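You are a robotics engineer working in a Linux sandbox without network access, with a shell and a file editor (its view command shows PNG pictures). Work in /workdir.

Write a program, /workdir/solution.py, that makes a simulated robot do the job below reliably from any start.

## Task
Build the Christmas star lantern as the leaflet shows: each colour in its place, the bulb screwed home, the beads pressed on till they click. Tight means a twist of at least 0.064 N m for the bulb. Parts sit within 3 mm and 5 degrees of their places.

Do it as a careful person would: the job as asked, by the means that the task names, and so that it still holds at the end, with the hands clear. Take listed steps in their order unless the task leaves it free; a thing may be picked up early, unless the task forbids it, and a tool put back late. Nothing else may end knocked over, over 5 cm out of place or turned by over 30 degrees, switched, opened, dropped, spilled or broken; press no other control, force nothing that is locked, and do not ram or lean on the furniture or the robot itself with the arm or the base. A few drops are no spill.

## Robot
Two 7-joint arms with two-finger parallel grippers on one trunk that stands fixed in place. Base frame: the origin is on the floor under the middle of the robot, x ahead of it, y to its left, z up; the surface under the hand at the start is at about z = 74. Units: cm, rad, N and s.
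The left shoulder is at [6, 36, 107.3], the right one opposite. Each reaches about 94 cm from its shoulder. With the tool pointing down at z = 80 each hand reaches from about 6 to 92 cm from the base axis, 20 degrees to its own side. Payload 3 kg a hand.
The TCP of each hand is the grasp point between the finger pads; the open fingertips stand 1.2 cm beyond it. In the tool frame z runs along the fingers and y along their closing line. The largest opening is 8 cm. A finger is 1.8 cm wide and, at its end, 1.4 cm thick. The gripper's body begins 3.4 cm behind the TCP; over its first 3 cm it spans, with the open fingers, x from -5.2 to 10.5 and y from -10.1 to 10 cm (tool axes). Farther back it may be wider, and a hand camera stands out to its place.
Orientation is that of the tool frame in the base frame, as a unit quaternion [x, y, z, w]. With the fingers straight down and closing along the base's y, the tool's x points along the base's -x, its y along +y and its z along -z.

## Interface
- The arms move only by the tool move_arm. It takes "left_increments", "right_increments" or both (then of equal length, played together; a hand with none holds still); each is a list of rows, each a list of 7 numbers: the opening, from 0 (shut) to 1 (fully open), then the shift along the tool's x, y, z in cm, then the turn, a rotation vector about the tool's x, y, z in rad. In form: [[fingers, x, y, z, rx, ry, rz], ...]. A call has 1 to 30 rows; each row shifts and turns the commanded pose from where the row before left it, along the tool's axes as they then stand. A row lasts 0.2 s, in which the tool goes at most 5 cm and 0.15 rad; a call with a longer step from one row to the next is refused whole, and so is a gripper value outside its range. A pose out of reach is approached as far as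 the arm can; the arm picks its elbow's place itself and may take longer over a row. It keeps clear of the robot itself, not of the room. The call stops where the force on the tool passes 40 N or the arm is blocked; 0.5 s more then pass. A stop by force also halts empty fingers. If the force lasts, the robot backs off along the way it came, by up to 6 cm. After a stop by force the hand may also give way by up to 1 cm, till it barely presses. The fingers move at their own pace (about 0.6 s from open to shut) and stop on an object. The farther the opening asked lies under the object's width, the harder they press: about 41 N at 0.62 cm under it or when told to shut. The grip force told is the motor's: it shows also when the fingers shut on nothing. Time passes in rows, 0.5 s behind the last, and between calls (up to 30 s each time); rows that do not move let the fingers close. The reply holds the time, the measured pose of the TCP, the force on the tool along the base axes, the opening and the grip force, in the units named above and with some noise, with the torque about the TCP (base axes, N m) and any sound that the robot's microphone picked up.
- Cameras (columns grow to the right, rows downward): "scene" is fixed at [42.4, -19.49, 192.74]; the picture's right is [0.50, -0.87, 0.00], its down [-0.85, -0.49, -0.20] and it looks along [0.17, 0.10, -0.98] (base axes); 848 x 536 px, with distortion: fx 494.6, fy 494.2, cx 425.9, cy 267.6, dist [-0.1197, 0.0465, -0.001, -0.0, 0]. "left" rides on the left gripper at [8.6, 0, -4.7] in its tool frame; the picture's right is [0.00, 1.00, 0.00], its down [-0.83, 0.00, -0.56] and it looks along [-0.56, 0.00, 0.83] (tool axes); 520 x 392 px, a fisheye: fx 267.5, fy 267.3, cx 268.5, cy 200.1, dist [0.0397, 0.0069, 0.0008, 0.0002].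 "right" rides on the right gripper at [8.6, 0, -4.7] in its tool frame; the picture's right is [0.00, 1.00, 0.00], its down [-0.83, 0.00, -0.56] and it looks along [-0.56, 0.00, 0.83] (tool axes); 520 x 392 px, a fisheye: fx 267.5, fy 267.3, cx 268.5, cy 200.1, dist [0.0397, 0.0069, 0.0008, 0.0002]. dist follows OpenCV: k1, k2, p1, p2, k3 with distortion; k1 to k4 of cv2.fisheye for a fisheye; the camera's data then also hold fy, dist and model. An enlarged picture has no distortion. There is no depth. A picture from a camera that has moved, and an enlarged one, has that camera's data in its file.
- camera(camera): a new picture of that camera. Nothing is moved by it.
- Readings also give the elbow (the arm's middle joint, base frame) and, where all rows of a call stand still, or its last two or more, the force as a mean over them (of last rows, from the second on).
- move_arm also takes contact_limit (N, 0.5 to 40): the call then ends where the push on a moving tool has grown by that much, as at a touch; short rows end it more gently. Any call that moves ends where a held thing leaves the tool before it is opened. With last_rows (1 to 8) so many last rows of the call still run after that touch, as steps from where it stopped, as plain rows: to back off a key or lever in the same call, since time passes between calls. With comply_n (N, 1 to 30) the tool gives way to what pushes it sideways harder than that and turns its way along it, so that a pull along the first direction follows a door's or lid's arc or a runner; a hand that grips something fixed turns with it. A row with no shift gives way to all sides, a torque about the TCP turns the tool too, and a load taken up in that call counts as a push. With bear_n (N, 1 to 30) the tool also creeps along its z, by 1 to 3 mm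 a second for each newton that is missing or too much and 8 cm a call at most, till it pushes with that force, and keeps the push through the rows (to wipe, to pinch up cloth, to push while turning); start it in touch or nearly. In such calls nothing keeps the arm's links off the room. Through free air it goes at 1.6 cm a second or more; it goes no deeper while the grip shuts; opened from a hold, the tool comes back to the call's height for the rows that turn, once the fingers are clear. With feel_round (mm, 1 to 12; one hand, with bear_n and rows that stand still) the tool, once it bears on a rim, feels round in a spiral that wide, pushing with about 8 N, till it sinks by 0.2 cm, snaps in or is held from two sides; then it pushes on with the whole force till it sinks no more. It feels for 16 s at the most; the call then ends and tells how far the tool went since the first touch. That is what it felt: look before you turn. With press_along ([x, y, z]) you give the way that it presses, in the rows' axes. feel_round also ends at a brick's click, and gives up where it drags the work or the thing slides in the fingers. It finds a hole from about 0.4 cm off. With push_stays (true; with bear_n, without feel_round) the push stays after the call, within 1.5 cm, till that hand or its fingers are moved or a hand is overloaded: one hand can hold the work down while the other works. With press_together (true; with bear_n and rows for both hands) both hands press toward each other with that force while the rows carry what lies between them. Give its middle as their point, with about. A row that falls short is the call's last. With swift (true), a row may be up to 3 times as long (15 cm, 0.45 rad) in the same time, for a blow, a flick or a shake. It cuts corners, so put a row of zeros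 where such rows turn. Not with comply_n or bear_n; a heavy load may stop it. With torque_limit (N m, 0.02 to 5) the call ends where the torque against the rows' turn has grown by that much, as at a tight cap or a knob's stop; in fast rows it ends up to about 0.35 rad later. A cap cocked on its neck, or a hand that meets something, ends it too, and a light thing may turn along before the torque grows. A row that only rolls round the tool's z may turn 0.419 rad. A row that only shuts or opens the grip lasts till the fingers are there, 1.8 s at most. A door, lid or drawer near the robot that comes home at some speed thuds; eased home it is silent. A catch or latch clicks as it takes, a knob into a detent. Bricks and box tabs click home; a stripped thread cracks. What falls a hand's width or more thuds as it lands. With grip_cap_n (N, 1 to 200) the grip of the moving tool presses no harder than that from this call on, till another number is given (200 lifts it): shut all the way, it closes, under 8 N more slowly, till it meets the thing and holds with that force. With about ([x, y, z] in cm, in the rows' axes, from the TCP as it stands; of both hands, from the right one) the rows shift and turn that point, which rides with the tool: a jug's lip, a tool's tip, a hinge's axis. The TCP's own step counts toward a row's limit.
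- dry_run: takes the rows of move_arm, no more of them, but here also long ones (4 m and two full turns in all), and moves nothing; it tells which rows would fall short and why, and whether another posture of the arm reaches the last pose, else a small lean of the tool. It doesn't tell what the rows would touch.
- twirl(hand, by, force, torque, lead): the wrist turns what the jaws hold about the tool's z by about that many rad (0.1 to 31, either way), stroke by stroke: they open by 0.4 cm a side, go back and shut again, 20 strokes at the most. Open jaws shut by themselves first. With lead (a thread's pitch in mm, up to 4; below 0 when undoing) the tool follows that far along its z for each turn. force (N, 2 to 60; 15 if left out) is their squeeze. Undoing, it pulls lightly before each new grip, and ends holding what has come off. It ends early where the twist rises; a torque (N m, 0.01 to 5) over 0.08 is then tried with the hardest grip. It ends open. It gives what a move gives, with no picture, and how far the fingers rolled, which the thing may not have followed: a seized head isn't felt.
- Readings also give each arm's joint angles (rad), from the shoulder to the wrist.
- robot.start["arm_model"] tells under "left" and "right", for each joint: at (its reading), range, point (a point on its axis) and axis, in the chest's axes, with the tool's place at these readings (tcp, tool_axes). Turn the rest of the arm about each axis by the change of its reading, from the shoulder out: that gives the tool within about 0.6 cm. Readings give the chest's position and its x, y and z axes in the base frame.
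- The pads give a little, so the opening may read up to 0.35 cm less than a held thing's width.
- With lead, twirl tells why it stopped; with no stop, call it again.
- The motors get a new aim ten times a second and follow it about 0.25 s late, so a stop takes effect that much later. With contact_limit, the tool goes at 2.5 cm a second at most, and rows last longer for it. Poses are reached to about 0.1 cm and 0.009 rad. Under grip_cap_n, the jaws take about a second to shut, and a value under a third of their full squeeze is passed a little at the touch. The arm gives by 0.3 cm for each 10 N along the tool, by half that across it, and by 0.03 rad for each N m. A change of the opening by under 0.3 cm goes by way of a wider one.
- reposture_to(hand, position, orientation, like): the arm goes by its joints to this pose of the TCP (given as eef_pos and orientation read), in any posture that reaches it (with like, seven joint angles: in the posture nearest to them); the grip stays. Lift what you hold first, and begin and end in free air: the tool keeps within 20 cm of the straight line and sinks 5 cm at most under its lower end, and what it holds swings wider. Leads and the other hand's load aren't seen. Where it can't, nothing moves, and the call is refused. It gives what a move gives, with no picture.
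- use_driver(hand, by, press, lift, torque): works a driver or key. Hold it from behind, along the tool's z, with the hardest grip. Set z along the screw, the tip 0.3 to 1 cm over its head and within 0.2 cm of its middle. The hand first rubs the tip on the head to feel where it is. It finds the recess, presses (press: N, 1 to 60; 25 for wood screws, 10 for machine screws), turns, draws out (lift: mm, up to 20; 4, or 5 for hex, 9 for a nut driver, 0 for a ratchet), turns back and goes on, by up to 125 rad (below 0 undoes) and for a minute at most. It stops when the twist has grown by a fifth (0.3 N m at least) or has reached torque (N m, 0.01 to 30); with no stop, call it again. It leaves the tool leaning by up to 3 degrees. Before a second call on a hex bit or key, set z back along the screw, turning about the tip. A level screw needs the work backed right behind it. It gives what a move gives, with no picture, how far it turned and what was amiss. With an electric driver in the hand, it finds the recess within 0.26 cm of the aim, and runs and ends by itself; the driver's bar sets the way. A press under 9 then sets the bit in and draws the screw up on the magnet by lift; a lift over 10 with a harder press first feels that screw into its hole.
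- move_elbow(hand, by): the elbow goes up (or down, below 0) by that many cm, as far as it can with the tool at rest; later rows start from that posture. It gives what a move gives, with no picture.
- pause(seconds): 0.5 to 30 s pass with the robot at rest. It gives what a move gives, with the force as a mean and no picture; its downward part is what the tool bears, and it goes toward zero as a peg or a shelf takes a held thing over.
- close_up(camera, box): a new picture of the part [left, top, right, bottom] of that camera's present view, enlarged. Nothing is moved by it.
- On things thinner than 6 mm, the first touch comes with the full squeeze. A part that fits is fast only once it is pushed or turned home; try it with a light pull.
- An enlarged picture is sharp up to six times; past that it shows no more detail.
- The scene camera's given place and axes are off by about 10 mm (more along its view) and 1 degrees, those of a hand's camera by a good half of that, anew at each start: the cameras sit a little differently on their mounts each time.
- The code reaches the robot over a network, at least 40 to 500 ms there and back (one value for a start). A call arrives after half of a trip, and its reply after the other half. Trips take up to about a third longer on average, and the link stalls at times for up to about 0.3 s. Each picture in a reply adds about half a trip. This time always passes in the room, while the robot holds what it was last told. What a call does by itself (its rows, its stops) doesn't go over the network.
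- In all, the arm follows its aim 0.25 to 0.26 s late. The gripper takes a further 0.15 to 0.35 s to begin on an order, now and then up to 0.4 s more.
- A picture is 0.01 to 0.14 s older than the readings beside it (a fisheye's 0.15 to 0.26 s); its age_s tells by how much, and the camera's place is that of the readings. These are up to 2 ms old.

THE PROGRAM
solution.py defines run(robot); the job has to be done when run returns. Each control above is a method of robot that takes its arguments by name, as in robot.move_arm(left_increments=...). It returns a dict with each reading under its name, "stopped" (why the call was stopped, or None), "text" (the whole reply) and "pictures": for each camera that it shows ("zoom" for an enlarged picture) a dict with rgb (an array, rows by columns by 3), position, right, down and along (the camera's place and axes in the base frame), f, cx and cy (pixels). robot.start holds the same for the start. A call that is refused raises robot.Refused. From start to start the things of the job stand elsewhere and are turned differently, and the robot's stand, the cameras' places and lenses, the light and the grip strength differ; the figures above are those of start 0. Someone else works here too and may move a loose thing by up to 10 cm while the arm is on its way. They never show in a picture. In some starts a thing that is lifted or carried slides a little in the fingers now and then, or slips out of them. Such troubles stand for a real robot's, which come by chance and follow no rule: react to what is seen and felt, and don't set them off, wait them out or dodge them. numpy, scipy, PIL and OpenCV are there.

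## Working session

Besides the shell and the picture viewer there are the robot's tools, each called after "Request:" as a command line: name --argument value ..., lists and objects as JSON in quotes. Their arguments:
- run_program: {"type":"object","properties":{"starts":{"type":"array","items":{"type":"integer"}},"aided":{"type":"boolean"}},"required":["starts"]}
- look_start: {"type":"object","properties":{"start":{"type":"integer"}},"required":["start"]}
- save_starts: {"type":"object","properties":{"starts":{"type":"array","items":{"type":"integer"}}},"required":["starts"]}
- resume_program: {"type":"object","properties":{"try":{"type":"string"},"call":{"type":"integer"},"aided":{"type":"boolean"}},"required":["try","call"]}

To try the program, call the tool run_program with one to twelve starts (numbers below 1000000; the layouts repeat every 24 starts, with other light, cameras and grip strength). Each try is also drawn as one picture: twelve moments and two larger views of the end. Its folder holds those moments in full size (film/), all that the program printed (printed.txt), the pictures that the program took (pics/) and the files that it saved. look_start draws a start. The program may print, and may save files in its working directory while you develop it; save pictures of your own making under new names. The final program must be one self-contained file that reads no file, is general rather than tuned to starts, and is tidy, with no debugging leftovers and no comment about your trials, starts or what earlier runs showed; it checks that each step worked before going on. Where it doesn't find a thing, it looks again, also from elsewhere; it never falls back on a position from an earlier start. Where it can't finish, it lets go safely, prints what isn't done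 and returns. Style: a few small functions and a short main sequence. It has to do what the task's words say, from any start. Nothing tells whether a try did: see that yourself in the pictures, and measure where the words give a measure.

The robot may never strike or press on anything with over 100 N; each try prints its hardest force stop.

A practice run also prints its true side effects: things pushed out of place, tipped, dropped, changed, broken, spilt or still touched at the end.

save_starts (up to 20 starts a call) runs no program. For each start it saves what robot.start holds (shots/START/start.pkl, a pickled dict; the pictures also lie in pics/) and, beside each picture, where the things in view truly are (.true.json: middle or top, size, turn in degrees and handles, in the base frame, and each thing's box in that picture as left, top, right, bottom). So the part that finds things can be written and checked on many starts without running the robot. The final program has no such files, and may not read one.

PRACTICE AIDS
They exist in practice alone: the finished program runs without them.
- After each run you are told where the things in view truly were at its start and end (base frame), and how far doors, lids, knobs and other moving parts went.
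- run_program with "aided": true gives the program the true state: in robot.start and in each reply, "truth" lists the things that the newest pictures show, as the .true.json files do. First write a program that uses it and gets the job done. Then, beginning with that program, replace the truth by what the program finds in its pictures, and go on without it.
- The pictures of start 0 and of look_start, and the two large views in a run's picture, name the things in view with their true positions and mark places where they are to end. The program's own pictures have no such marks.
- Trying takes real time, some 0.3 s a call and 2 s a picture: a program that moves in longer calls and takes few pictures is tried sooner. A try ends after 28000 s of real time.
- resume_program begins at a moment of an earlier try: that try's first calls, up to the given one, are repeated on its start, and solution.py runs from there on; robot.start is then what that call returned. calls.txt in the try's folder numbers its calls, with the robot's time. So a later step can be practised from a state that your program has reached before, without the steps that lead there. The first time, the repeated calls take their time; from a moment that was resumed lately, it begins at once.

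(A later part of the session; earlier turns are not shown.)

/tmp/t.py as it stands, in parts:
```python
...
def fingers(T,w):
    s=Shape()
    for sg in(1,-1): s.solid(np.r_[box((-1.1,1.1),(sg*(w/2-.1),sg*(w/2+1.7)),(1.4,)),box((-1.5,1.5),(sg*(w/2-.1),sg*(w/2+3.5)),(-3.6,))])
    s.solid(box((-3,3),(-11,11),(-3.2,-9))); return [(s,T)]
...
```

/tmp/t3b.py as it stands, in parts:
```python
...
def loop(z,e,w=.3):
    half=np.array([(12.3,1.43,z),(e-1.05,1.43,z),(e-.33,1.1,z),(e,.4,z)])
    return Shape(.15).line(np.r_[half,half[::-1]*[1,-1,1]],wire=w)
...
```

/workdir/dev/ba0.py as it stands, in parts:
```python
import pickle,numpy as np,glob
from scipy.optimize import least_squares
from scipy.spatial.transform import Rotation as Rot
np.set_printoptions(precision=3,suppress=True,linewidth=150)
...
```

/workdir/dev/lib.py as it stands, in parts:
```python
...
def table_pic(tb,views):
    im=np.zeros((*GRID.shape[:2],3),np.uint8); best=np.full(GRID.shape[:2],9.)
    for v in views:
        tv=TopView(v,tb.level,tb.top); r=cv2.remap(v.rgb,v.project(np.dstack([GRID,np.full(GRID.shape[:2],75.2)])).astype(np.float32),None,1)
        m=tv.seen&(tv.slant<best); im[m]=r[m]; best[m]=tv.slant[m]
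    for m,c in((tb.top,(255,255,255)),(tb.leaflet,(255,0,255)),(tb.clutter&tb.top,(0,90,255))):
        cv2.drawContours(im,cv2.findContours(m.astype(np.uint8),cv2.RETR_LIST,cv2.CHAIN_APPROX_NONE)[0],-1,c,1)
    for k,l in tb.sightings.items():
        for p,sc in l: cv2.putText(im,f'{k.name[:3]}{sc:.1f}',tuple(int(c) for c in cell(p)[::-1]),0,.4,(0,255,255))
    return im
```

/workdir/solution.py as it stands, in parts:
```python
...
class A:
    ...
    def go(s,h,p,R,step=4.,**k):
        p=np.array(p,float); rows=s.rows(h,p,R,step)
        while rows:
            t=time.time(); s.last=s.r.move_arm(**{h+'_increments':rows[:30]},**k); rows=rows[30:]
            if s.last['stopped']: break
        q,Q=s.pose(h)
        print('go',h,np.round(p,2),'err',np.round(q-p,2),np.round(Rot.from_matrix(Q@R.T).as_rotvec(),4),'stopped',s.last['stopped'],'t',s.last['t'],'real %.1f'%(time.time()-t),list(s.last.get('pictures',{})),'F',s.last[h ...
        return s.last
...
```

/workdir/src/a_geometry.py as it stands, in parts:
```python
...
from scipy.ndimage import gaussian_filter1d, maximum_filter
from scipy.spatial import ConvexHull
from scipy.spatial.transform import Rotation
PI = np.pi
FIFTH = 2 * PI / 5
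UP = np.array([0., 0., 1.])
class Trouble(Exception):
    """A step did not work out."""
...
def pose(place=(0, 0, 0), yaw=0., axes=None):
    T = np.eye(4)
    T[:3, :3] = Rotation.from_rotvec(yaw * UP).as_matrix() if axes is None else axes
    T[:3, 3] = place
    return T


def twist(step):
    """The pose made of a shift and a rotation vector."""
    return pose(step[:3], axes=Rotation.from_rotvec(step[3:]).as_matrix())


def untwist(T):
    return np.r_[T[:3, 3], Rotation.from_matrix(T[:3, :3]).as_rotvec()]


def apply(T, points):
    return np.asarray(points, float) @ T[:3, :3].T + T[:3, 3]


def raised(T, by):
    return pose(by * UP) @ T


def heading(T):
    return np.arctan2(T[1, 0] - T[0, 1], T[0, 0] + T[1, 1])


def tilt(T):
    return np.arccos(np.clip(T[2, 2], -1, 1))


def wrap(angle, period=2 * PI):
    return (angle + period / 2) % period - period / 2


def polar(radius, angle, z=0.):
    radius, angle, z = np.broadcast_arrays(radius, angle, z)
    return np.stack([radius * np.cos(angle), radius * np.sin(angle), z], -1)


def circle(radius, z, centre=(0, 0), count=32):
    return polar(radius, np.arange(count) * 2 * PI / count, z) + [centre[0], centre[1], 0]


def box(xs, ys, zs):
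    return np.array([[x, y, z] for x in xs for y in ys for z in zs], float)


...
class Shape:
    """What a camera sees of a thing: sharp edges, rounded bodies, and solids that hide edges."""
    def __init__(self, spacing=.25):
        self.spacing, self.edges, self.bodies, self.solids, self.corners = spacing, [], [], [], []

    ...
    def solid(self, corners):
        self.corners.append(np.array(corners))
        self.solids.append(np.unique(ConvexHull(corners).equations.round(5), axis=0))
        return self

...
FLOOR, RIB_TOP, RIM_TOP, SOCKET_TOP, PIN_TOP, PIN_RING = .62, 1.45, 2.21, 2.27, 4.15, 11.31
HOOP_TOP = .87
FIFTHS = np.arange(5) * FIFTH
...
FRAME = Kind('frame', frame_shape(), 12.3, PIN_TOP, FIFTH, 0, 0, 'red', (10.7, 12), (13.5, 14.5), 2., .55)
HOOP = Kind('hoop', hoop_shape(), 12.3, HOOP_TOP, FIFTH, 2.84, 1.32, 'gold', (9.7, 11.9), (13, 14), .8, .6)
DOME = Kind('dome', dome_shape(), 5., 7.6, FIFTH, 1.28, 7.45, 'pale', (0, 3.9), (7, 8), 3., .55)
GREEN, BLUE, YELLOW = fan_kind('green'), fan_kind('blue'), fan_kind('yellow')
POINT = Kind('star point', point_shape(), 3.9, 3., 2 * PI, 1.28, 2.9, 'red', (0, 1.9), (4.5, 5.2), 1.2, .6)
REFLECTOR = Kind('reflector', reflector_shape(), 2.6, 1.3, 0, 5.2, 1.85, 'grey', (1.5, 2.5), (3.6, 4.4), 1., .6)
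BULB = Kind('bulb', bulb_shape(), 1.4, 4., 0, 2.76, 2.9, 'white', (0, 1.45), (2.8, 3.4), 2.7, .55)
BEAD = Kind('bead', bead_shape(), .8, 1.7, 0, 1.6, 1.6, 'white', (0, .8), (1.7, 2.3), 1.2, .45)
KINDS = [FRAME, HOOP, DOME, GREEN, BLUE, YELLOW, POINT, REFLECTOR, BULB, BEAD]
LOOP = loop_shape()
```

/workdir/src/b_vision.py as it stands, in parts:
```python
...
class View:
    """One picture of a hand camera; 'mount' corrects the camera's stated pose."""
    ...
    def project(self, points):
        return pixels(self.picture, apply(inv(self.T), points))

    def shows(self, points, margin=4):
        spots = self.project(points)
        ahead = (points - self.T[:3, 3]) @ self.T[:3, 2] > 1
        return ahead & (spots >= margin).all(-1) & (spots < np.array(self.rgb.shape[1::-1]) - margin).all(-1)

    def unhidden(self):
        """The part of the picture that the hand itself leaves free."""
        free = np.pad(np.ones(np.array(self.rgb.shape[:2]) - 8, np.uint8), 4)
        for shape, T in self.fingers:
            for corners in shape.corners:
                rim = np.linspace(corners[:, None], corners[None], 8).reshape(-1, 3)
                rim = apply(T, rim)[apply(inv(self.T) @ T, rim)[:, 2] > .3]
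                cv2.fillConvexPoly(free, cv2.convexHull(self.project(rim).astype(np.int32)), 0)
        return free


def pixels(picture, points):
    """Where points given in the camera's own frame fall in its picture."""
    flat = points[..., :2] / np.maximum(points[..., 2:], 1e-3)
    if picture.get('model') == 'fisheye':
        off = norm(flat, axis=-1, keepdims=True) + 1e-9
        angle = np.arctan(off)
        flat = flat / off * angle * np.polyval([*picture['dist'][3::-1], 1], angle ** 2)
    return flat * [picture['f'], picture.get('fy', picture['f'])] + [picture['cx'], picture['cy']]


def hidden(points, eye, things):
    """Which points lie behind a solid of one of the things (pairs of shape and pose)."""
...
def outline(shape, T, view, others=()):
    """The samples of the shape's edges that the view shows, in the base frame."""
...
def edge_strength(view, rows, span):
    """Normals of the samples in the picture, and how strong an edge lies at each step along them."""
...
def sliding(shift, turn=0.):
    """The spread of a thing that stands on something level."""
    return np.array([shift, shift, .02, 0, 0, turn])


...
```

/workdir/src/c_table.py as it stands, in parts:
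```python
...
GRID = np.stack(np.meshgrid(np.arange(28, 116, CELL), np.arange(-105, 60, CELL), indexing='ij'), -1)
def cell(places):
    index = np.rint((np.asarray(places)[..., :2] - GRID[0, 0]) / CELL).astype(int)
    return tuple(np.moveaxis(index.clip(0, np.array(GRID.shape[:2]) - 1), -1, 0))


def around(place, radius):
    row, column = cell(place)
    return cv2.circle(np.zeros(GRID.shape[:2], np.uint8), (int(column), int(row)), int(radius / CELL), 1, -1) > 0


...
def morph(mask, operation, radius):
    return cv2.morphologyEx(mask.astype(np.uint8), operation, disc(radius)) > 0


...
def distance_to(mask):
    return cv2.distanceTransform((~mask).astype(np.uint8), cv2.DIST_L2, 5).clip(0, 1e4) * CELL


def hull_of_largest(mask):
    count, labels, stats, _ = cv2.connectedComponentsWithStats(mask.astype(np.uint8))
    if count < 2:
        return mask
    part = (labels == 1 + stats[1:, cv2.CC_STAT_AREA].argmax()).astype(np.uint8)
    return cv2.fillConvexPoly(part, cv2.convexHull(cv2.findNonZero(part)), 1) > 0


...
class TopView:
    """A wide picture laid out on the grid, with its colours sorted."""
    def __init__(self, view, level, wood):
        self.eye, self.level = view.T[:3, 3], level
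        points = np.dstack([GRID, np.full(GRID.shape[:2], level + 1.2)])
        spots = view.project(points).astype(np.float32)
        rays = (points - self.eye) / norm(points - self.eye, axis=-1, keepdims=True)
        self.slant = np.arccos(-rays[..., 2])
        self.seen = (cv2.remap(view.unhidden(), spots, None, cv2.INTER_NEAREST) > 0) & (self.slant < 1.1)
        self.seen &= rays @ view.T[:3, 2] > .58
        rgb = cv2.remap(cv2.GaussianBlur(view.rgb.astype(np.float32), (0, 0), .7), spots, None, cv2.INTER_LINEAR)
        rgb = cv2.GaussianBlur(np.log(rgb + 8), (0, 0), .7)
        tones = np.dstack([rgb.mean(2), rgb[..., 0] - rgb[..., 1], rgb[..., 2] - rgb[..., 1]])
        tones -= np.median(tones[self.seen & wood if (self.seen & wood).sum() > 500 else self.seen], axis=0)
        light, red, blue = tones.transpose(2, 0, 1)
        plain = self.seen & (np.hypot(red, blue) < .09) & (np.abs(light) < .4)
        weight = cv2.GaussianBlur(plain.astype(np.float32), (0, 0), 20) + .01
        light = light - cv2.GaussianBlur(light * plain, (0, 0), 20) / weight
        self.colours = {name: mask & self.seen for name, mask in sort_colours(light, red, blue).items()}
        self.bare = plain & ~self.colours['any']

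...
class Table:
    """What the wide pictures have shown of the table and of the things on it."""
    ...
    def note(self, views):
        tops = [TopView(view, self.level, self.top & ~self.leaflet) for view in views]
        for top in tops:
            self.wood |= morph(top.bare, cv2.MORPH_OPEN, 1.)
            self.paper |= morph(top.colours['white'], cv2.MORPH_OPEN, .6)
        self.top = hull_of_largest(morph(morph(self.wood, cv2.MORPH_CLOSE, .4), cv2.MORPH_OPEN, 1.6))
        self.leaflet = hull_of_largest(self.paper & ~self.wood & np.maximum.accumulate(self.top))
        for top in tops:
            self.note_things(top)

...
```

View /tmp/m.png

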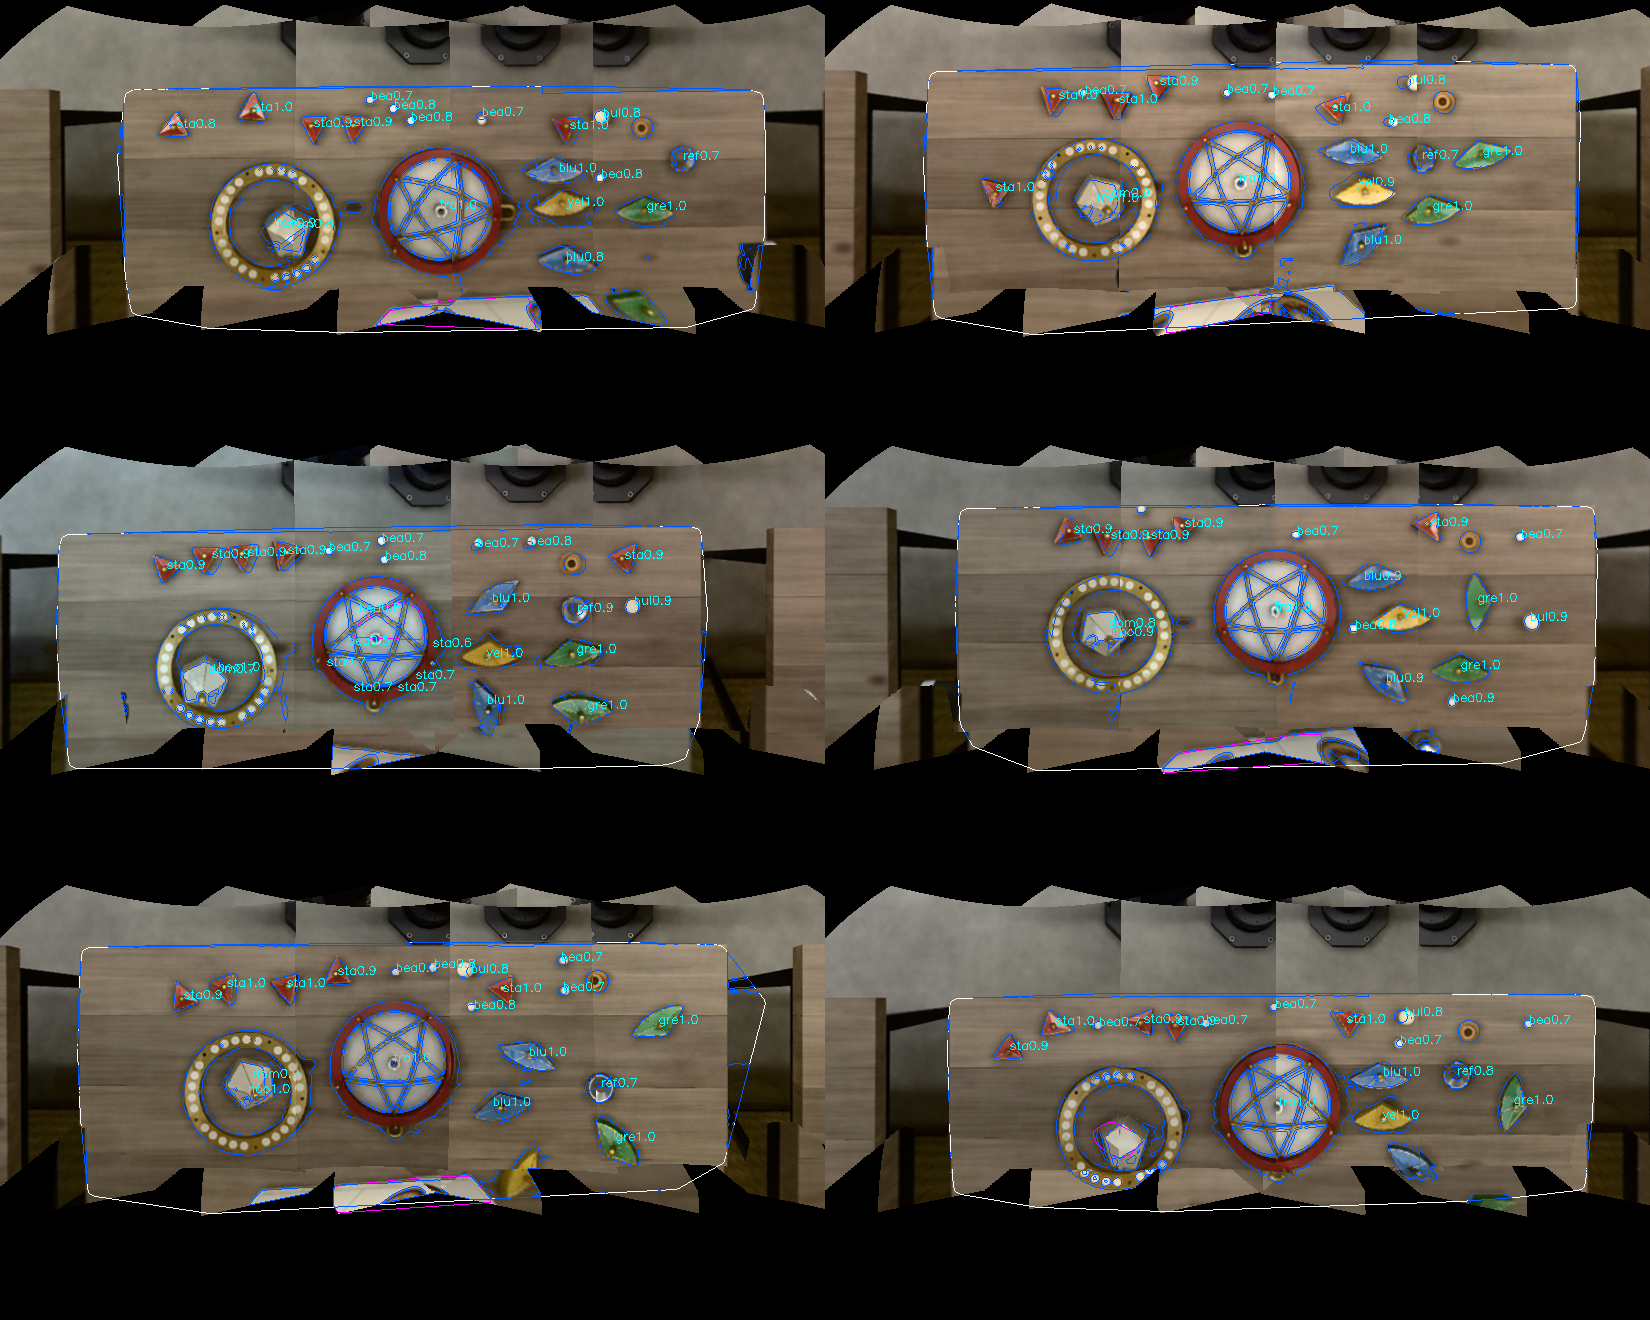

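View /tmp/m2.png

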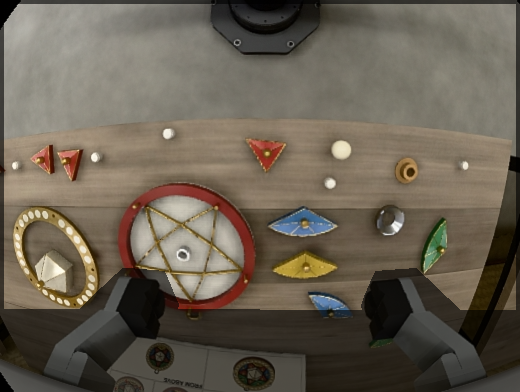

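```bash
cd /workdir && python3 - <<'E'
s=open('src/b_vision.py').read()
a=s.index('\n    def unhidden'); b=s.index('\n\ndef pixels(')
s=s[:a]+s[b:]
open('src/b_vision.py','w').write(s)
s=open('src/a_geometry.py').read()
s=s.replace("self.spacing, self.edges, self.bodies, self.solids, self.corners = spacing, [], [], [], []","self.spacing, self.edges, self.bodies, self.solids = spacing, [], [], []")
s=s.replace("        self.corners.append(np.array(corners))\n","")
s=s.replace("from scipy.spatial import ConvexHull","from scipy.optimize import least_squares\nfrom scipy.spatial import ConvexHull")
open('src/a_geometry.py','w').write(s)
s=open('src/c_table.py').read()
s=s.replace('''        self.seen = (cv2.remap(view.unhidden(), spots, None, cv2.INTER_NEAREST) > 0) & (self.slant < 1.1)
        self.seen &= rays @ view.T[:3, 2] > .58
''','''        coarse = points[::4, ::4]
        covered = hidden(coarse.reshape(-1, 3), self.eye, view.fingers).reshape(coarse.shape[:2])
        covered = cv2.resize(covered.astype(np.float32), GRID.shape[1::-1]) > .1
        self.seen = view.shows(points) & ~covered & (self.slant < 1.1) & (rays @ view.T[:3, 2] > .58)
''')
s=s.replace('''        self.leaflet = hull_of_largest(self.paper & ~self.wood & np.maximum.accumulate(self.top))
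''','''        sheet = hull_of_largest(self.paper & ~self.wood & np.maximum.accumulate(self.top))
        if sheet.any() and np.ptp(GRID[sheet], axis=0).max() > 25:
            self.leaflet = sheet
''')
open('src/c_table.py','w').write(s)
E
cat > src/d_hand.py <<'E'


# ---------------------------------------------------------------- the hands

DOWN = np.diag([-1., 1., -1., 1.])
CAMERA = pose((8.58, 0, -4.78), axes=np.array([[0, -.8266, -.5628], [1, 0, 0], [0, -.5628, .8266]]))
BODY = np.r_[box((-3.2, 3.2), np.linspace(-10, 10, 11), [-3.4]), box((-5.2, 5.5, 8, 10.5), (-2.5, 0, 2.5), [-3.4])]
FULL_GRIP = 200


def tool_pose(place, yaw, lean=0., toward=0.):
    """Fingers down; a lean swings their tips toward the given heading."""
    return twist([*place, *polar(lean, toward - PI / 2)]) @ pose(yaw=yaw) @ DOWN


def finger_corners(width):
    half = np.r_[box((-.9, .9), (width / 2, width / 2 + 1.4), [1.2]), box((-1.2, 1.2), (width / 2, width / 2 + 3.3), [-3.4])]
    return half, half * [1, -1, 1]


class Hand:
    """An arm with its gripper and its camera."""

    def __init__(self, robot, side):
        self.robot, self.side, self.sign = robot, side, 1 if side == 'left' else -1
        self.shoulder = np.array([6, 36 * self.sign, 107.3])
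        self.mount, self.opening = np.eye(4), 8.
        self.read(robot.start)
        self.aim = self.T

    def read(self, reply):
        place, turn, self.width = (reply[f'{self.side}_{key}'] for key in ('eef_pos', 'orientation', 'gripper_width'))
        self.reply, self.T = reply, pose(place, axes=Rotation.from_quat(turn).as_matrix())
        return reply

    def bearing(self, place):
        """Distance and heading of a place from the shoulder."""
        x, y = place[:2] - self.shoulder[:2]
        return np.hypot(x, y), np.arctan2(y, x)

    def stance(self, T):
        """Place, lean and yaw of a tool pose, the yaw unwrapped round the middle of the wrist's range."""
        yaw, middle = heading(T @ DOWN), self.bearing(T[:3, 3])[1] - self.sign * PI / 4
        return np.r_[untwist(T @ DOWN @ pose(yaw=-yaw))[:5], middle + wrap(yaw - middle)]

    def slack(self, T):
        """How much farther the arm could stretch in that pose."""
        outward = polar(1, self.bearing(T[:3, 3])[1])
        outward -= (outward @ T[:3, 2]) * T[:3, 2]
        return 71.9 - norm(T[:3, 3] - 20.7 * T[:3, 2] - 8.8 * outward / norm(outward) - self.shoulder)

    def strain(self, T):
        """How awkward a pose is: near 0 with the camera toward the shoulder, huge past the arm's limits."""
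        turn = -self.sign * (self.stance(T)[5] - self.bearing(T[:3, 3])[1])
        return .05 * (turn - .3) ** 2 + 200 * max(0, turn - 3.1, -1.55 - turn) ** 2 + 3 * max(0, 1.5 - self.slack(T)) ** 2

    def between(self, start, end, step):
        """Tool poses a row apart that lead from one pose to the other."""
        a, b = self.stance(start), self.stance(end)
        count = max(1, norm(b[:3] - a[:3]) / step, (norm(b[3:5] - a[3:5]) + abs(b[5] - a[5])) / .14)
        return [twist([*s[:5], 0]) @ pose(yaw=s[5]) @ DOWN for s in np.linspace(a, b, int(np.ceil(count)) + 1)[1:]]

    def play(self, steps, **options):
        """Sends rows to the arm; returns why it stopped, if it did."""
        rows = [[self.opening / 8, *map(float, step)] for step in steps]
        for first in range(0, len(rows), 30):
            reply = self.robot.move_arm(**{self.side + '_increments': rows[first:first + 30]}, **options)
            if self.read(reply)['stopped']:
                self.aim = self.T
                return reply['stopped']

    def steps(self, targets, step):
        steps = []
        for target in targets:
            for T in self.between(self.aim, target, step):
                steps.append(untwist(inv(self.aim) @ T))
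                self.aim = T
        return steps

    def move(self, *targets, step=4., rest=2):
        stopped = self.play(self.steps(targets, step) + [np.zeros(6)] * rest)
        if stopped or norm(self.T[:3, 3] - self.aim[:3, 3]) > 1.:
            self.aim = self.T
            raise Trouble(f'the {self.side} arm did not get there: {stopped or "out of reach"}')

    def feel(self, target, force, step=.15):
        """Goes slowly to a pose; tells whether it met something on the way."""
        return bool(self.play(self.steps([target], step) + [np.zeros(6)], contact_limit=force))

    def grip(self, opening, force=FULL_GRIP):
        self.opening = float(np.clip(opening, 0, 8))
        self.play([np.zeros(6)], grip_cap_n=force)

    def holds(self, kind):
        return self.opening == 0 and kind.width - .5 < self.width < kind.width + .25

    def view(self, picture):
        shape = Shape().solid(box((-3, 3), (-11, 11), (-3.2, -9)))
        for corners in finger_corners(self.width):
            shape.solid(corners + .12 * np.sign(corners - corners.mean(0)))
        return View(picture, self.mount, [(shape, self.T)])

    def look(self):
        return self.view(self.read(self.robot.camera(camera=self.side))['pictures'][self.side])

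    def close_up(self, points):
        """An enlarged picture that takes in the points."""
        lens = self.robot.start['pictures'][self.side]
        spots, size = pixels(lens, apply(inv(self.T @ CAMERA @ self.mount), points)), np.array(lens['rgb'].shape[1::-1])
        span = np.clip(np.ptp(spots, axis=0).max(), 90, 340)
        corner = ((spots.min(0) + spots.max(0) - span) / 2).clip(0, size - span)
        reply = self.robot.close_up(camera=self.side, box=[int(n) for n in (*corner, *(corner + span))])
        return self.view(self.read(reply)['pictures']['zoom'])

    def lookout(self, place, z, back=8.):
        """An upright pose at height z with the place well in view."""
        distance, yaw = self.bearing(place)
        return tool_pose(polar(min(distance - back, 73), yaw, z) + self.shoulder * [1, 1, 0], yaw)
E
cat > src/e_builder.py <<'E'


# ---------------------------------------------------------------- looking and getting about

SURVEY = [('right', 48, -30), ('right', 64, -35), ('right', 48, -62), ('left', 48, 0), ('left', 66, 14), ('left', 48, 27)]
SECOND_SURVEY = [('right', 40, -12), ('right', 62, -14), ('right', 62, -60), ('right', 42, -75),
                 ('left', 62, 0), ('left', 64, 34), ('left', 40, 18)]
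PARKING = {'left': (36, 50), 'right': (44, -56)}
HIGH, DOME_TOP, CLUTTER_TOP, LEAFLET_TOP = 34., 8.3, 4.3, 29.
MOUNT_SPREAD = np.array([.6, .6, 1., .012, .012, .012])
GOOD_FIT = .55


def cylinder(place, radius, height):
    return np.r_[circle(radius, 0, count=12), circle(radius, height, count=12)] + place


def fit_mounts(sights):
    """The frame's pose and the cameras' mounts that agree best with fits (hand, view, pose) of the frame."""
    marks = np.r_[circle(PIN_RING, RIM_TOP, count=10), circle(5, 1, count=5), circle(PIN_RING, PIN_TOP, count=5)]

    def misfit(x):
        mounts = {'left': twist(x[4:10]), 'right': twist(x[10:])}
        offsets = [pixels(view.picture, apply(inv(view.stated @ mounts[hand.side]) @ pose(x[:3], x[3]), marks))
                   - view.project(apply(T, marks)) for hand, view, T in sights]
        return np.r_[np.ravel(offsets), .3 * x[4:] / np.tile(MOUNT_SPREAD, 2)]

    first = sights[0][2]
    best = least_squares(misfit, np.r_[first[:3, 3], heading(first), np.zeros(12)], x_scale='jac')
    if np.sqrt(np.mean(best.fun ** 2)) > .7:
        raise Trouble('the views of the frame disagree')
    return pose(best.x[:3], best.x[3]), twist(best.x[4:10]), twist(best.x[10:])


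def turn_to_loop(frame, views):
    """The frame's pose, turned by fifths so that its x axis points at the hanging loop."""
    def match(T, view):
        rows = outline(LOOP, T, view, [(FRAME.shape, frame)])
        strength = edge_strength(view, rows, 2)[1].max(1) if len(rows) > 15 else np.zeros(1)
        return np.mean(strength / (strength + 3))

    scores = [np.mean([match(frame @ pose(yaw=turn), view) for view in views]) for turn in FIFTHS]
    if max(scores) < sorted(scores)[-2] + .12:
        raise Trouble('the loop of the frame was not made out')
    return frame @ pose(yaw=FIFTHS[np.argmax(scores)])


class Bench:
    """The robot at its table: it knows where things are and gets the hands about among them."""

    def __init__(self, robot):
        self.robot, self.table = robot, Table()
        self.left, self.right = Hand(robot, 'left'), Hand(robot, 'right')
        self.frame, self.built, self.surveys = None, [], 0

    def lantern(self):
        """Shapes and poses of what is built so far."""
        return [(kind.shape, self.frame @ seat) for kind, seat in self.built]

    def domes(self):
        if any(kind is DOME for kind, _ in self.built):
            return [self.frame[:2, 3]]
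        return [place for place, _ in self.table.sightings[DOME]]

    def obstacles(self, spare=None):
        """Pairs of a map of signed distances and a height; clutter counts only if a region is spared."""
        masks = [(self.table.leaflet, LEAFLET_TOP), *((around(place, 1.), DOME_TOP) for place in self.domes())]
        if spare is not None:
            masks.append((morph(self.table.clutter & self.table.top, cv2.MORPH_OPEN, .4) & ~spare, CLUTTER_TOP))
        return [(distance_to(mask) - distance_to(~mask), self.table.level + top) for mask, top in masks if mask.any()]

    @staticmethod
    def room(points, obstacles):
        return min([field[cell(points[points[:, 2] < top])].min(initial=99.) for field, top in obstacles], default=99.)

    def cost(self, hand, T, opening, obstacles):
        points = apply(T, np.concatenate([BODY, *finger_corners(opening)]))
        return hand.strain(T) + sum(max(0, 2.5 - self.room(points, [obstacle])) ** 2 for obstacle in obstacles)

    def route(self, hand, start, end, load):
        """Waypoints between two poses that keep the hand, and the points of its load, off the leaflet."""
        leaflet, points = self.obstacles()[:int(self.table.leaflet.any())], np.r_[BODY, load]
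        need = min(3., *(self.room(apply(T, points), leaflet) for T in (start, end))) - .3

        def shortfall(way):
            path = [T for a, b in zip(way, way[1:]) for T in hand.between(a, b, 2.)]
            return max(0, need - min(self.room(apply(T, points), leaflet) for T in path))

        def drawn_back(T, x):
            return pose((min(0, x - T[0, 3]), 0, 0)) @ T

        ways = [[start, end]] + [[start, drawn_back(start, x), drawn_back(end, x), end] for x in range(80, 45, -5)]
        return min(ways, key=shortfall)

    def travel(self, hand, goal, kind=None, held=None):
        """Up, across and down to a pose, as low as the things on the way allow."""
        load = np.concatenate(finger_corners(hand.opening))
        if kind:
            load = np.r_[load, apply(held, circle(kind.radius, 0))]
        way = self.route(hand, hand.aim, goal, load)
        swept = np.concatenate([apply(T, load)[:, :2] for a, b in zip(way, way[1:]) for T in hand.between(a, b, 2.)])
        near_dome = kind is not DOME and any(norm(swept - place, axis=1).min() < 8 for place in self.domes())
        floor = self.table.level + 1. + (DOME_TOP if near_dome or not kind else CLUTTER_TOP)
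        way = [raised(T, max(0, floor - apply(T, load)[:, 2].min())) for T in way]
        hand.move(*way, goal, step=3. if kind else 4.5)

    def use(self, hand):
        """Parks the other hand, so that this one has the table to itself."""
        other = self.left if hand is self.right else self.right
        place = np.array([*PARKING[other.side], self.table.level + HIGH])
        if norm(other.aim[:3, 3] - place) > 1:
            self.travel(other, tool_pose(place, other.bearing(place)[1]))
        return hand

    def survey(self):
        """Looks over the whole table, each time from other places than the time before."""
        views = []
        for side, x, y in (SURVEY, SECOND_SURVEY)[self.surveys % 2]:
            hand = self.use(getattr(self, side))
            self.travel(hand, tool_pose((x, y, self.table.level + HIGH), 0))
            views.append(hand.look())
        self.surveys += 1
        self.table.slant[:] = 2.
        self.table.note(views)

    def sighting(self, kind):
        """The likeliest place of a thing of that kind."""
        for _ in range(2):
            if not self.table.sightings[kind]:
                self.survey()
        if not self.table.sightings[kind]:
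            raise Trouble(f'no {kind.name} in sight')
        return np.array([*max(self.table.sightings[kind], key=lambda found: found[1])[0], self.table.level])

    def frame_view(self, hand, place, turn=0., lean=-.35, distance=28.):
        """A close-up of the whole frame."""
        yaw = hand.bearing(place)[1] + turn
        T = tool_pose((0, 0, 0), yaw, lean, yaw)
        self.travel(hand, pose(place - apply(T @ CAMERA, distance * UP)) @ T)
        return hand.close_up(cylinder(place, 14.5, 2))

    def calibrate(self):
        """Finds the frame, and from several views of it how the cameras sit on the hands."""
        place, sights = self.sighting(FRAME), []
        for hand, angle in ((self.left, None), (self.right, (-1.1, .1, 31)), (self.right, (1.3, 0, 31)), (self.right, ())):
            self.use(hand)
            if angle is None:
                self.travel(hand, hand.lookout(place, self.table.level + 26, 13))
            view = hand.close_up(cylinder(place, 15.5, 2)) if angle is None else self.frame_view(hand, place, *angle)
            T = fit_any_turn(FRAME, place, view)[0]
            if sights:
                T = T @ pose(yaw=FIFTH * round((heading(sights[0][2]) - heading(T)) / FIFTH))
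            T, score = fit(FRAME.shape, T, view, np.array([.5, .5, .8, .02, .02, .02]), rounds=4)
            if score < GOOD_FIT:
                self.table.sightings[FRAME] = []
                raise Trouble('the frame was not made out')
            sights.append((hand, view, T))
        frame, self.left.mount, self.right.mount = fit_mounts(sights)
        self.table.level = frame[2, 3]
        self.frame = turn_to_loop(frame, [View(view.picture, hand.mount, view.fingers) for hand, view, _ in sights])

    def hand_for(self, place):
        right, left = self.right.bearing(place)[0], self.left.bearing(place)[0]
        return self.right if right < max(77.5, left) else self.left

    def find(self, kind):
        """Goes and measures a loose thing of that kind; returns the hand that is over it and its pose."""
        for _ in range(8):
            place = self.sighting(kind)
            hand = self.use(self.hand_for(place))
            obstacles = self.obstacles()
            poses = [hand.lookout(place, self.table.level + 18 + kind.radius, back) for back in (6, 9, 12, 15)]
            self.travel(hand, min(poses, key=lambda T: round(self.cost(hand, T, 8, obstacles), 1)))
            self.table.note([hand.look()])
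            for near in self.table.take_out(kind, place, 4.)[:1]:
                view = hand.close_up(cylinder(near, kind.radius + 1.2, kind.height))
                T, score = fit_any_turn(kind, near, view)
                if score > GOOD_FIT:
                    return hand, T
        raise Trouble(f'no {kind.name} was made out')
E
cat >> src/c_table.py <<'E'

    def take_out(self, kind, place, radius):
        """Strikes the sightings near a place off the list and returns them, the nearest first."""
        def off(sighting):
            return norm(sighting[0] - place[:2])

        near = sorted((sighting for sighting in self.sightings[kind] if off(sighting) < radius), key=off)[:1]
        self.sightings[kind] = [sighting for sighting in self.sightings[kind] if not any(sighting is n for n in near)]
        return [np.array([*spot, self.level]) for spot, _ in near]
E
cat > src/f_build.py <<'E'


# ---------------------------------------------------------------- handling the parts

TURNS = np.arange(0, 2 * PI, PI / 18)
HELD_SPREAD = np.array([.25, .06, .25, .02, .1, .08])


def grip_force(kind):
    return 20 if kind is BULB else FULL_GRIP


def gape(kind):
    return kind.width + 1.7


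def grasps(hand, kind, T):
    """Tool poses in which the thing can be taken."""
    if kind is HOOP:
        spots = [fifth + side * PI / 10 for fifth in FIFTHS for side in (-1, 1)]
        return [T @ tool_pose(polar(10.8, spot, kind.hold), spot + side * PI / 2) for spot in spots for side in (-1, 1)]
    place = apply(T, kind.hold * UP)
    upright = [T @ tool_pose(kind.hold * UP, yaw) for yaw in TURNS]
    if hand.slack(upright[0]) > 2:
        return upright
    outward = hand.bearing(place)[1]
    leaning = [tool_pose(place, outward + PI, lean, outward) for lean in np.arange(.1, .81, .1)]
    return [next((grasp for grasp in leaning if hand.slack(grasp) > 2), leaning[-1])]


def equivalents(kind, goal):
    turns = np.arange(0, 2 * PI - .01, kind.period) if kind.period else TURNS
    return [goal @ pose(yaw=turn) for turn in turns]


class Builder(Bench):
    """Takes the parts and puts them into the frame."""

    def plan(self, hand, kind, T, goals):
        """The handiest grasp (as the thing's pose in the tool) and the goal that goes with it."""
        here, there = self.obstacles(around(T[:2, 3], kind.radius + .8)), self.obstacles()
        options = []
        for grasp in grasps(hand, kind, T):
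            held, taking = inv(grasp) @ T, self.cost(hand, grasp, gape(kind), here)
            options += [(taking + self.cost(hand, goal @ inv(held), gape(kind), there), held, goal) for goal in goals]
        return min(options, key=lambda option: option[0])[1:]

    def pick(self, hand, kind, T, held):
        """Takes a thing that stands at about T, after a last look from close by."""
        hand.opening = gape(kind)
        self.travel(hand, raised(T @ inv(held), 4.5))
        view = hand.close_up(cylinder(T[:3, 3], kind.radius + 1, kind.height))
        T, score = fit(kind.shape, T, view, sliding(.2, .04 * bool(kind.period)))
        if score < GOOD_FIT:
            raise Trouble(f'the {kind.name} is no longer there')
        grasp = T @ inv(held)
        hand.move(raised(grasp, kind.height - kind.hold + 1.8))
        if hand.feel(grasp, 5., .3):
            raise Trouble(f'the fingers met something at the {kind.name}')
        hand.grip(0, grip_force(kind))
        if not hand.holds(kind):
            raise Trouble(f'the fingers did not get the {kind.name}')

    def carry(self, hand, kind, held, goal, height):
        """Carries a thing to that height over its goal and sees how it sits in the fingers."""
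        self.travel(hand, raised(goal, height) @ inv(held), kind, held)
        return self.inspect(hand, kind, held, goal)

    def inspect(self, hand, kind, held, goal):
        if not hand.holds(kind):
            raise Trouble(f'the {kind.name} slipped out')
        T = hand.T @ held
        view = hand.close_up(np.r_[apply(T, cylinder(0, kind.radius + .8, kind.height)), cylinder(goal[:3, 3], 5.5, 0)])
        T, score = fit(kind.shape, T, view, HELD_SPREAD * [1, 1, 1, 1, 1, bool(kind.period)], pivot=hand.T, rounds=4)
        if score < GOOD_FIT:
            raise Trouble(f'the {kind.name} was not made out in the fingers')
        return inv(hand.T) @ T, view

    def let_go(self, hand, kind):
        hand.grip(kind.width + .9)
        hand.move(raised(hand.aim, 4.5))

    def free_places(self, kind):
        """Bare places on the table that both hands reach with ease, the roomiest first."""
        room = distance_to(~self.table.top | morph(self.table.clutter, cv2.MORPH_OPEN, .4) | (self.table.slant > 1))
        reach = np.maximum(*(norm(GRID - hand.shoulder[:2], axis=-1) for hand in (self.left, self.right)))
        merit = np.minimum(room, kind.radius + 4) - .02 * reach - np.maximum(0, reach - 74) - (GRID[..., 0] < 42) * 9
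        return np.array([*GRID.reshape(-1, 2)[merit.argmax()], self.table.level])

    def bring_near(self, hand, kind, T):
        """Moves a thing to a free place within the right hand's upright reach."""
        place = self.free_places(kind)
        held, goal = self.plan(hand, kind, T, [pose(place, heading(T) + turn) for turn in TURNS[::3]])
        self.pick(hand, kind, T, held)
        held, _ = self.carry(hand, kind, held, goal, 2.2)
        hand.move(raised(goal, .7) @ inv(held))
        hand.feel(raised(goal, -.15) @ inv(held), 2.5, .08)
        self.let_go(hand, kind)
        self.table.sightings[kind].append((place[:2], 2.))

    def fetch(self, kind):
        """Finds a thing of that kind, brought near the right hand if need be."""
        for _ in range(4):
            hand, T = self.find(kind)
            if hand is self.right and any(hand.slack(G) > 1.9 and tilt(G @ DOWN) < .05 for G in grasps(hand, kind, T)):
                return T
            self.bring_near(hand, kind, T)
        raise Trouble(f'the {kind.name} could not be brought within reach')

    def check_frame(self, view, others=()):
        T, score = fit(FRAME.shape, self.frame, view, sliding(.1, .008), [*self.lantern(), *others])
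        if score < .4:
            raise Trouble('the frame is no longer where it was')
        self.frame = T

    def install(self, kind, seat):
        hand, T = self.right, self.fetch(kind)
        held, goal = self.plan(hand, kind, T, equivalents(kind, self.frame @ seat))
        seat = inv(self.frame) @ goal
        self.pick(hand, kind, T, held)
        held, view = self.carry(hand, kind, held, goal, HOVER[kind] - seat[2, 3])
        self.check_frame(view, [(kind.shape, hand.T @ held)])
        self.insert(hand, kind, held, seat)
        self.let_go(hand, kind)
        self.verify(hand, kind, seat)
        self.built.append((kind, seat))

    def insert(self, hand, kind, held, seat):
        goal = self.frame @ seat
        hand.move(raised(goal, HOVER[kind] - seat[2, 3]) @ inv(held), raised(goal, ENTRY[kind] - seat[2, 3]) @ inv(held), step=1.5, rest=3)
        hand.feel(raised(goal, .3 if kind is REFLECTOR else -.1) @ inv(held), 4., .1)
        short = (hand.T @ held)[2, 3] - goal[2, 3]
        note(f'short {short:.2f}')
        if kind is BULB:
            for _ in range(4):
                reply = hand.read(self.robot.twirl(hand=hand.side, by=15, force=15, torque=.075, lead=2.))
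                note(reply['text'])
                hand.aim = hand.T
                if reply['stopped']:
                    break
        elif kind is BEAD:
            hand.feel(raised(goal, -.8) @ inv(held), 25., .1)
            note(hand.reply['text'])
            note(f'short {(hand.T @ held)[2, 3] - goal[2, 3]:.2f}')
        elif short > .45:
            raise Trouble(f'the {kind.name} did not go in')

    def verify(self, hand, kind, seat):
        goal = self.frame @ seat
        view = hand.close_up(cylinder(goal[:3, 3], max(6.5, kind.radius + 1), kind.height))
        self.check_frame(view, [(kind.shape, goal)])
        others = [(FRAME.shape, self.frame), *self.lantern()]
        T, score = fit(kind.shape, self.frame @ seat, view, np.array([.1, .1, .2, .04, .04, .02 * bool(kind.period)]), others)
        note(f'verify {kind.name} {score:.2f} {untwist(inv(self.frame @ seat) @ T)}')


HOVER = {REFLECTOR: 3.4, BULB: 3.6, POINT: 4.2, GREEN: 4.6, BLUE: 4.6, YELLOW: 4.6, DOME: 6.2, HOOP: 5.2, BEAD: 5.2}
ENTRY = {REFLECTOR: 2.6, BULB: 2.6, POINT: 2.4, GREEN: 2.5, BLUE: 2.5, YELLOW: 2.5, DOME: 2.2, HOOP: 4.5, BEAD: 4.5}
STEPS = [(REFLECTOR, pose(FLOOR * UP)), (BULB, pose(1.15 * UP)),
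         *((POINT, pose(polar(6.12, turn, FLOOR), turn)) for turn in FIFTHS),
         *((kind, pose(polar(7.745, turn, FLOOR), turn))
           for kind, turn in zip((GREEN, BLUE, YELLOW, BLUE, GREEN), FIFTHS + FIFTH / 2)),
         (DOME, pose(FLOOR * UP, FIFTH / 2)), (HOOP, pose(RIM_TOP * UP)),
         *((BEAD, pose(polar(PIN_RING, turn, RIM_TOP + HOOP_TOP))) for turn in FIFTHS)]
E
cat > src/z_dev.py <<'E'


# ================================================================ DEV ONLY
import pickle, time, traceback, sys, os
np.set_printoptions(precision=3, suppress=True, linewidth=200)
DEV = dict(n=0, calls=0, t=0., robot=None, log=open('log.txt', 'w'), fits=[], depth=0, b=None)


def note(*a):
    print(f"[{DEV['calls']} {DEV['t']:.0f}s]", *a, file=DEV['log'], flush=True)


class Spy:
    def __init__(self, robot):
        self._r, self.start, self.Refused = robot, robot.start, robot.Refused

    def __getattr__(self, name):
        f = getattr(self._r, name)

        def call(**k):
            r = f(**k)
            DEV['calls'] += 1
            DEV['t'] = r.get('t', DEV['t'])
            DEV['truth'] = r.get('truth')
            extra = [l for l in r['text'].split('\n') if not l.startswith(('left_', 'right_', 't:', 'chest', 'left joints', 'right joints'))]
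            if r.get('stopped') or (extra and name == 'move_arm' and any(w in ' '.join(extra).lower() for w in ('sound', 'click', 'thud', 'crack', 'short'))):
                note('  !', name, 'stopped:', r.get('stopped'), '|', ' '.join(extra)[:300])
            return r
        return call


_fit, _any = fit, fit_any_turn


def _record(what, shape, guess, view, T, score, others, spread=None, pivot=None):
    name = next((k.name for k in KINDS if k.shape is shape), '?')
    DEV['n'] += 1
    who = sys._getframe(2).f_code.co_name
    note(f"  {what}#{DEV['n']} {who} {name} {score:.2f} at", T[:3, 3].round(2), 'moved', untwist(inv(guess) @ T))
    im = view.rgb.copy()
    for u in view.project(outline(shape, T, view, others)[:, :3]):
        cv2.circle(im, (int(round(u[0] * 8)), int(round(u[1] * 8))), 6, (0, 255, 0), -1, cv2.LINE_AA, 3)
    cv2.putText(im, f"{DEV['n']} {who} {name} {score:.2f}", (4, 16), 0, .55, (255, 255, 0), 1, cv2.LINE_AA)
    cv2.imwrite(f"fit{DEV['n']:03d}.jpg", im[..., ::-1], [1, 85])
    pic = {k: v for k, v in view.picture.items() if k != 'rgb'}
    sh = {id(k.shape): k.name for k in KINDS}
    DEV['fits'].append(dict(n=DEV['n'], call=view.call, who=who, name=name, guess=guess, T=T, score=score, pic=pic, mount=inv(view.stated) @ view.T, spread=spread, pivot=pivot,
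                            tool=view.tool, width=view.width, others=[(sh.get(id(s)), X) for s, X in others]))


def fit(shape, guess, view, spread, others=(), pivot=None, rounds=3):
    T, score = _fit(shape, guess, view, spread, others, pivot, rounds)
    if not DEV['depth']:
        _record('fit', shape, guess, view, T, score, others, spread, pivot)
    return T, score


def fit_any_turn(kind, place, view, others=()):
    DEV['depth'] += 1
    T, score = _any(kind, place, view, others)
    DEV['depth'] -= 1
    _record('any', kind.shape, pose(place), view, T, score, others)
    return T, score


_view, _move, _feel, _grip, _note = Hand.view, Hand.move, Hand.feel, Hand.grip, Table.note


def view_(self, picture):
    v = _view(self, picture)
    v.call, v.tool, v.width = DEV['calls'], self.T, self.width
    if picture.get('model') == 'fisheye':
        DEV['fits'].append(dict(who='wide', call=v.call, pic={k: x for k, x in picture.items() if k != 'rgb'}, mount=self.mount, tool=self.T, width=self.width))
    return v


def move_(self, *t, **k):
    try:
        _move(self, *t, **k)
    finally:
        note('  move', self.side[0], self.stance(t[-1]).round(2), 'err', untwist(inv(t[-1]) @ self.T), 'w', self.width)


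def feel_(self, target, force, *a, **k):
    r = _feel(self, target, force, *a, **k)
    note('  feel', self.side[0], force, r, 'err', untwist(inv(target) @ self.T), 'F', self.reply[self.side + '_force'], 'w', self.width)
    return r


def grip_(self, *a, **k):
    _grip(self, *a, **k)
    note('  grip', self.side[0], a, 'w', self.width, self.reply[self.side + '_gripper_force'], 'F', self.reply[self.side + '_force'])


def note_(self, views):
    _note(self, views)
    note('  seen', ' '.join(f"{k.name[:3]}:" + ','.join(f'({p[0]:.0f} {p[1]:.0f} {s:.1f})' for p, s in v) for k, v in self.sightings.items() if v))
    if len(views) > 1:
        im = np.zeros((*GRID.shape[:2], 3), np.uint8)
        best = np.full(GRID.shape[:2], 9.)
        for v in views:
            tv = TopView(v, self.level, self.top)
            r = cv2.remap(v.rgb, v.project(np.dstack([GRID, np.full(GRID.shape[:2], 75.2)])).astype(np.float32), None, 1)
            m = tv.seen & (tv.slant < best)
            im[m], best[m] = r[m], tv.slant[m]
        for m, c in ((self.top, (255, 255, 255)), (self.leaflet, (255, 0, 255))):
            cv2.drawContours(im, cv2.findContours(m.astype(np.uint8), cv2.RETR_LIST, cv2.CHAIN_APPROX_NONE)[0], -1, c, 1)
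        for k, l in self.sightings.items():
            for p, sc in l:
                cv2.putText(im, f'{k.name[:3]}{sc:.1f}', tuple(int(c) for c in cell(p)[::-1]), 0, .4, (0, 255, 255))
        cv2.imwrite(f"survey{DEV['calls']:03d}.jpg", im[..., ::-1])


Hand.view, Hand.move, Hand.feel, Hand.grip, Table.note = view_, move_, feel_, grip_, note_


def dump_state(b):
    st = dict(table=(b.table.level, np.packbits([b.table.wood, b.table.paper, b.table.leaflet, b.table.clutter, b.table.top])),
              frame=b.frame, mounts=(b.left.mount, b.right.mount), built=[(k.name, s) for k, s in b.built],
              sightings={k.name: list(v) for k, v in b.table.sightings.items()})
    DEV.setdefault('states', {})[DEV['calls']] = st


def finish():
    pickle.dump(dict(fits=DEV['fits'], states=DEV.get('states')), open('fits.pkl', 'wb'))
E
cat > /tmp/main.py <<'E'


def run(robot):
    b = Builder(Spy(robot))
    try:
        b.survey()
        b.calibrate()
        note('frame', untwist(b.frame), untwist(b.left.mount), untwist(b.right.mount))
        for kind, seat in STEPS:
            dump_state(b)
            note('=====', kind.name)
            b.install(kind, seat)
        print('all done')
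    except Exception:
        note(traceback.format_exc())
        print(traceback.format_exc()[-500:])
    finish()
E
cat src/[a-z]_*.py /tmp/main.py > solution.py && cd /tmp && python3 -c "exec(open('/workdir/solution.py').read())" && wc -l /workdir/solution.py
```

```text
1132 /workdir/solution.py
```

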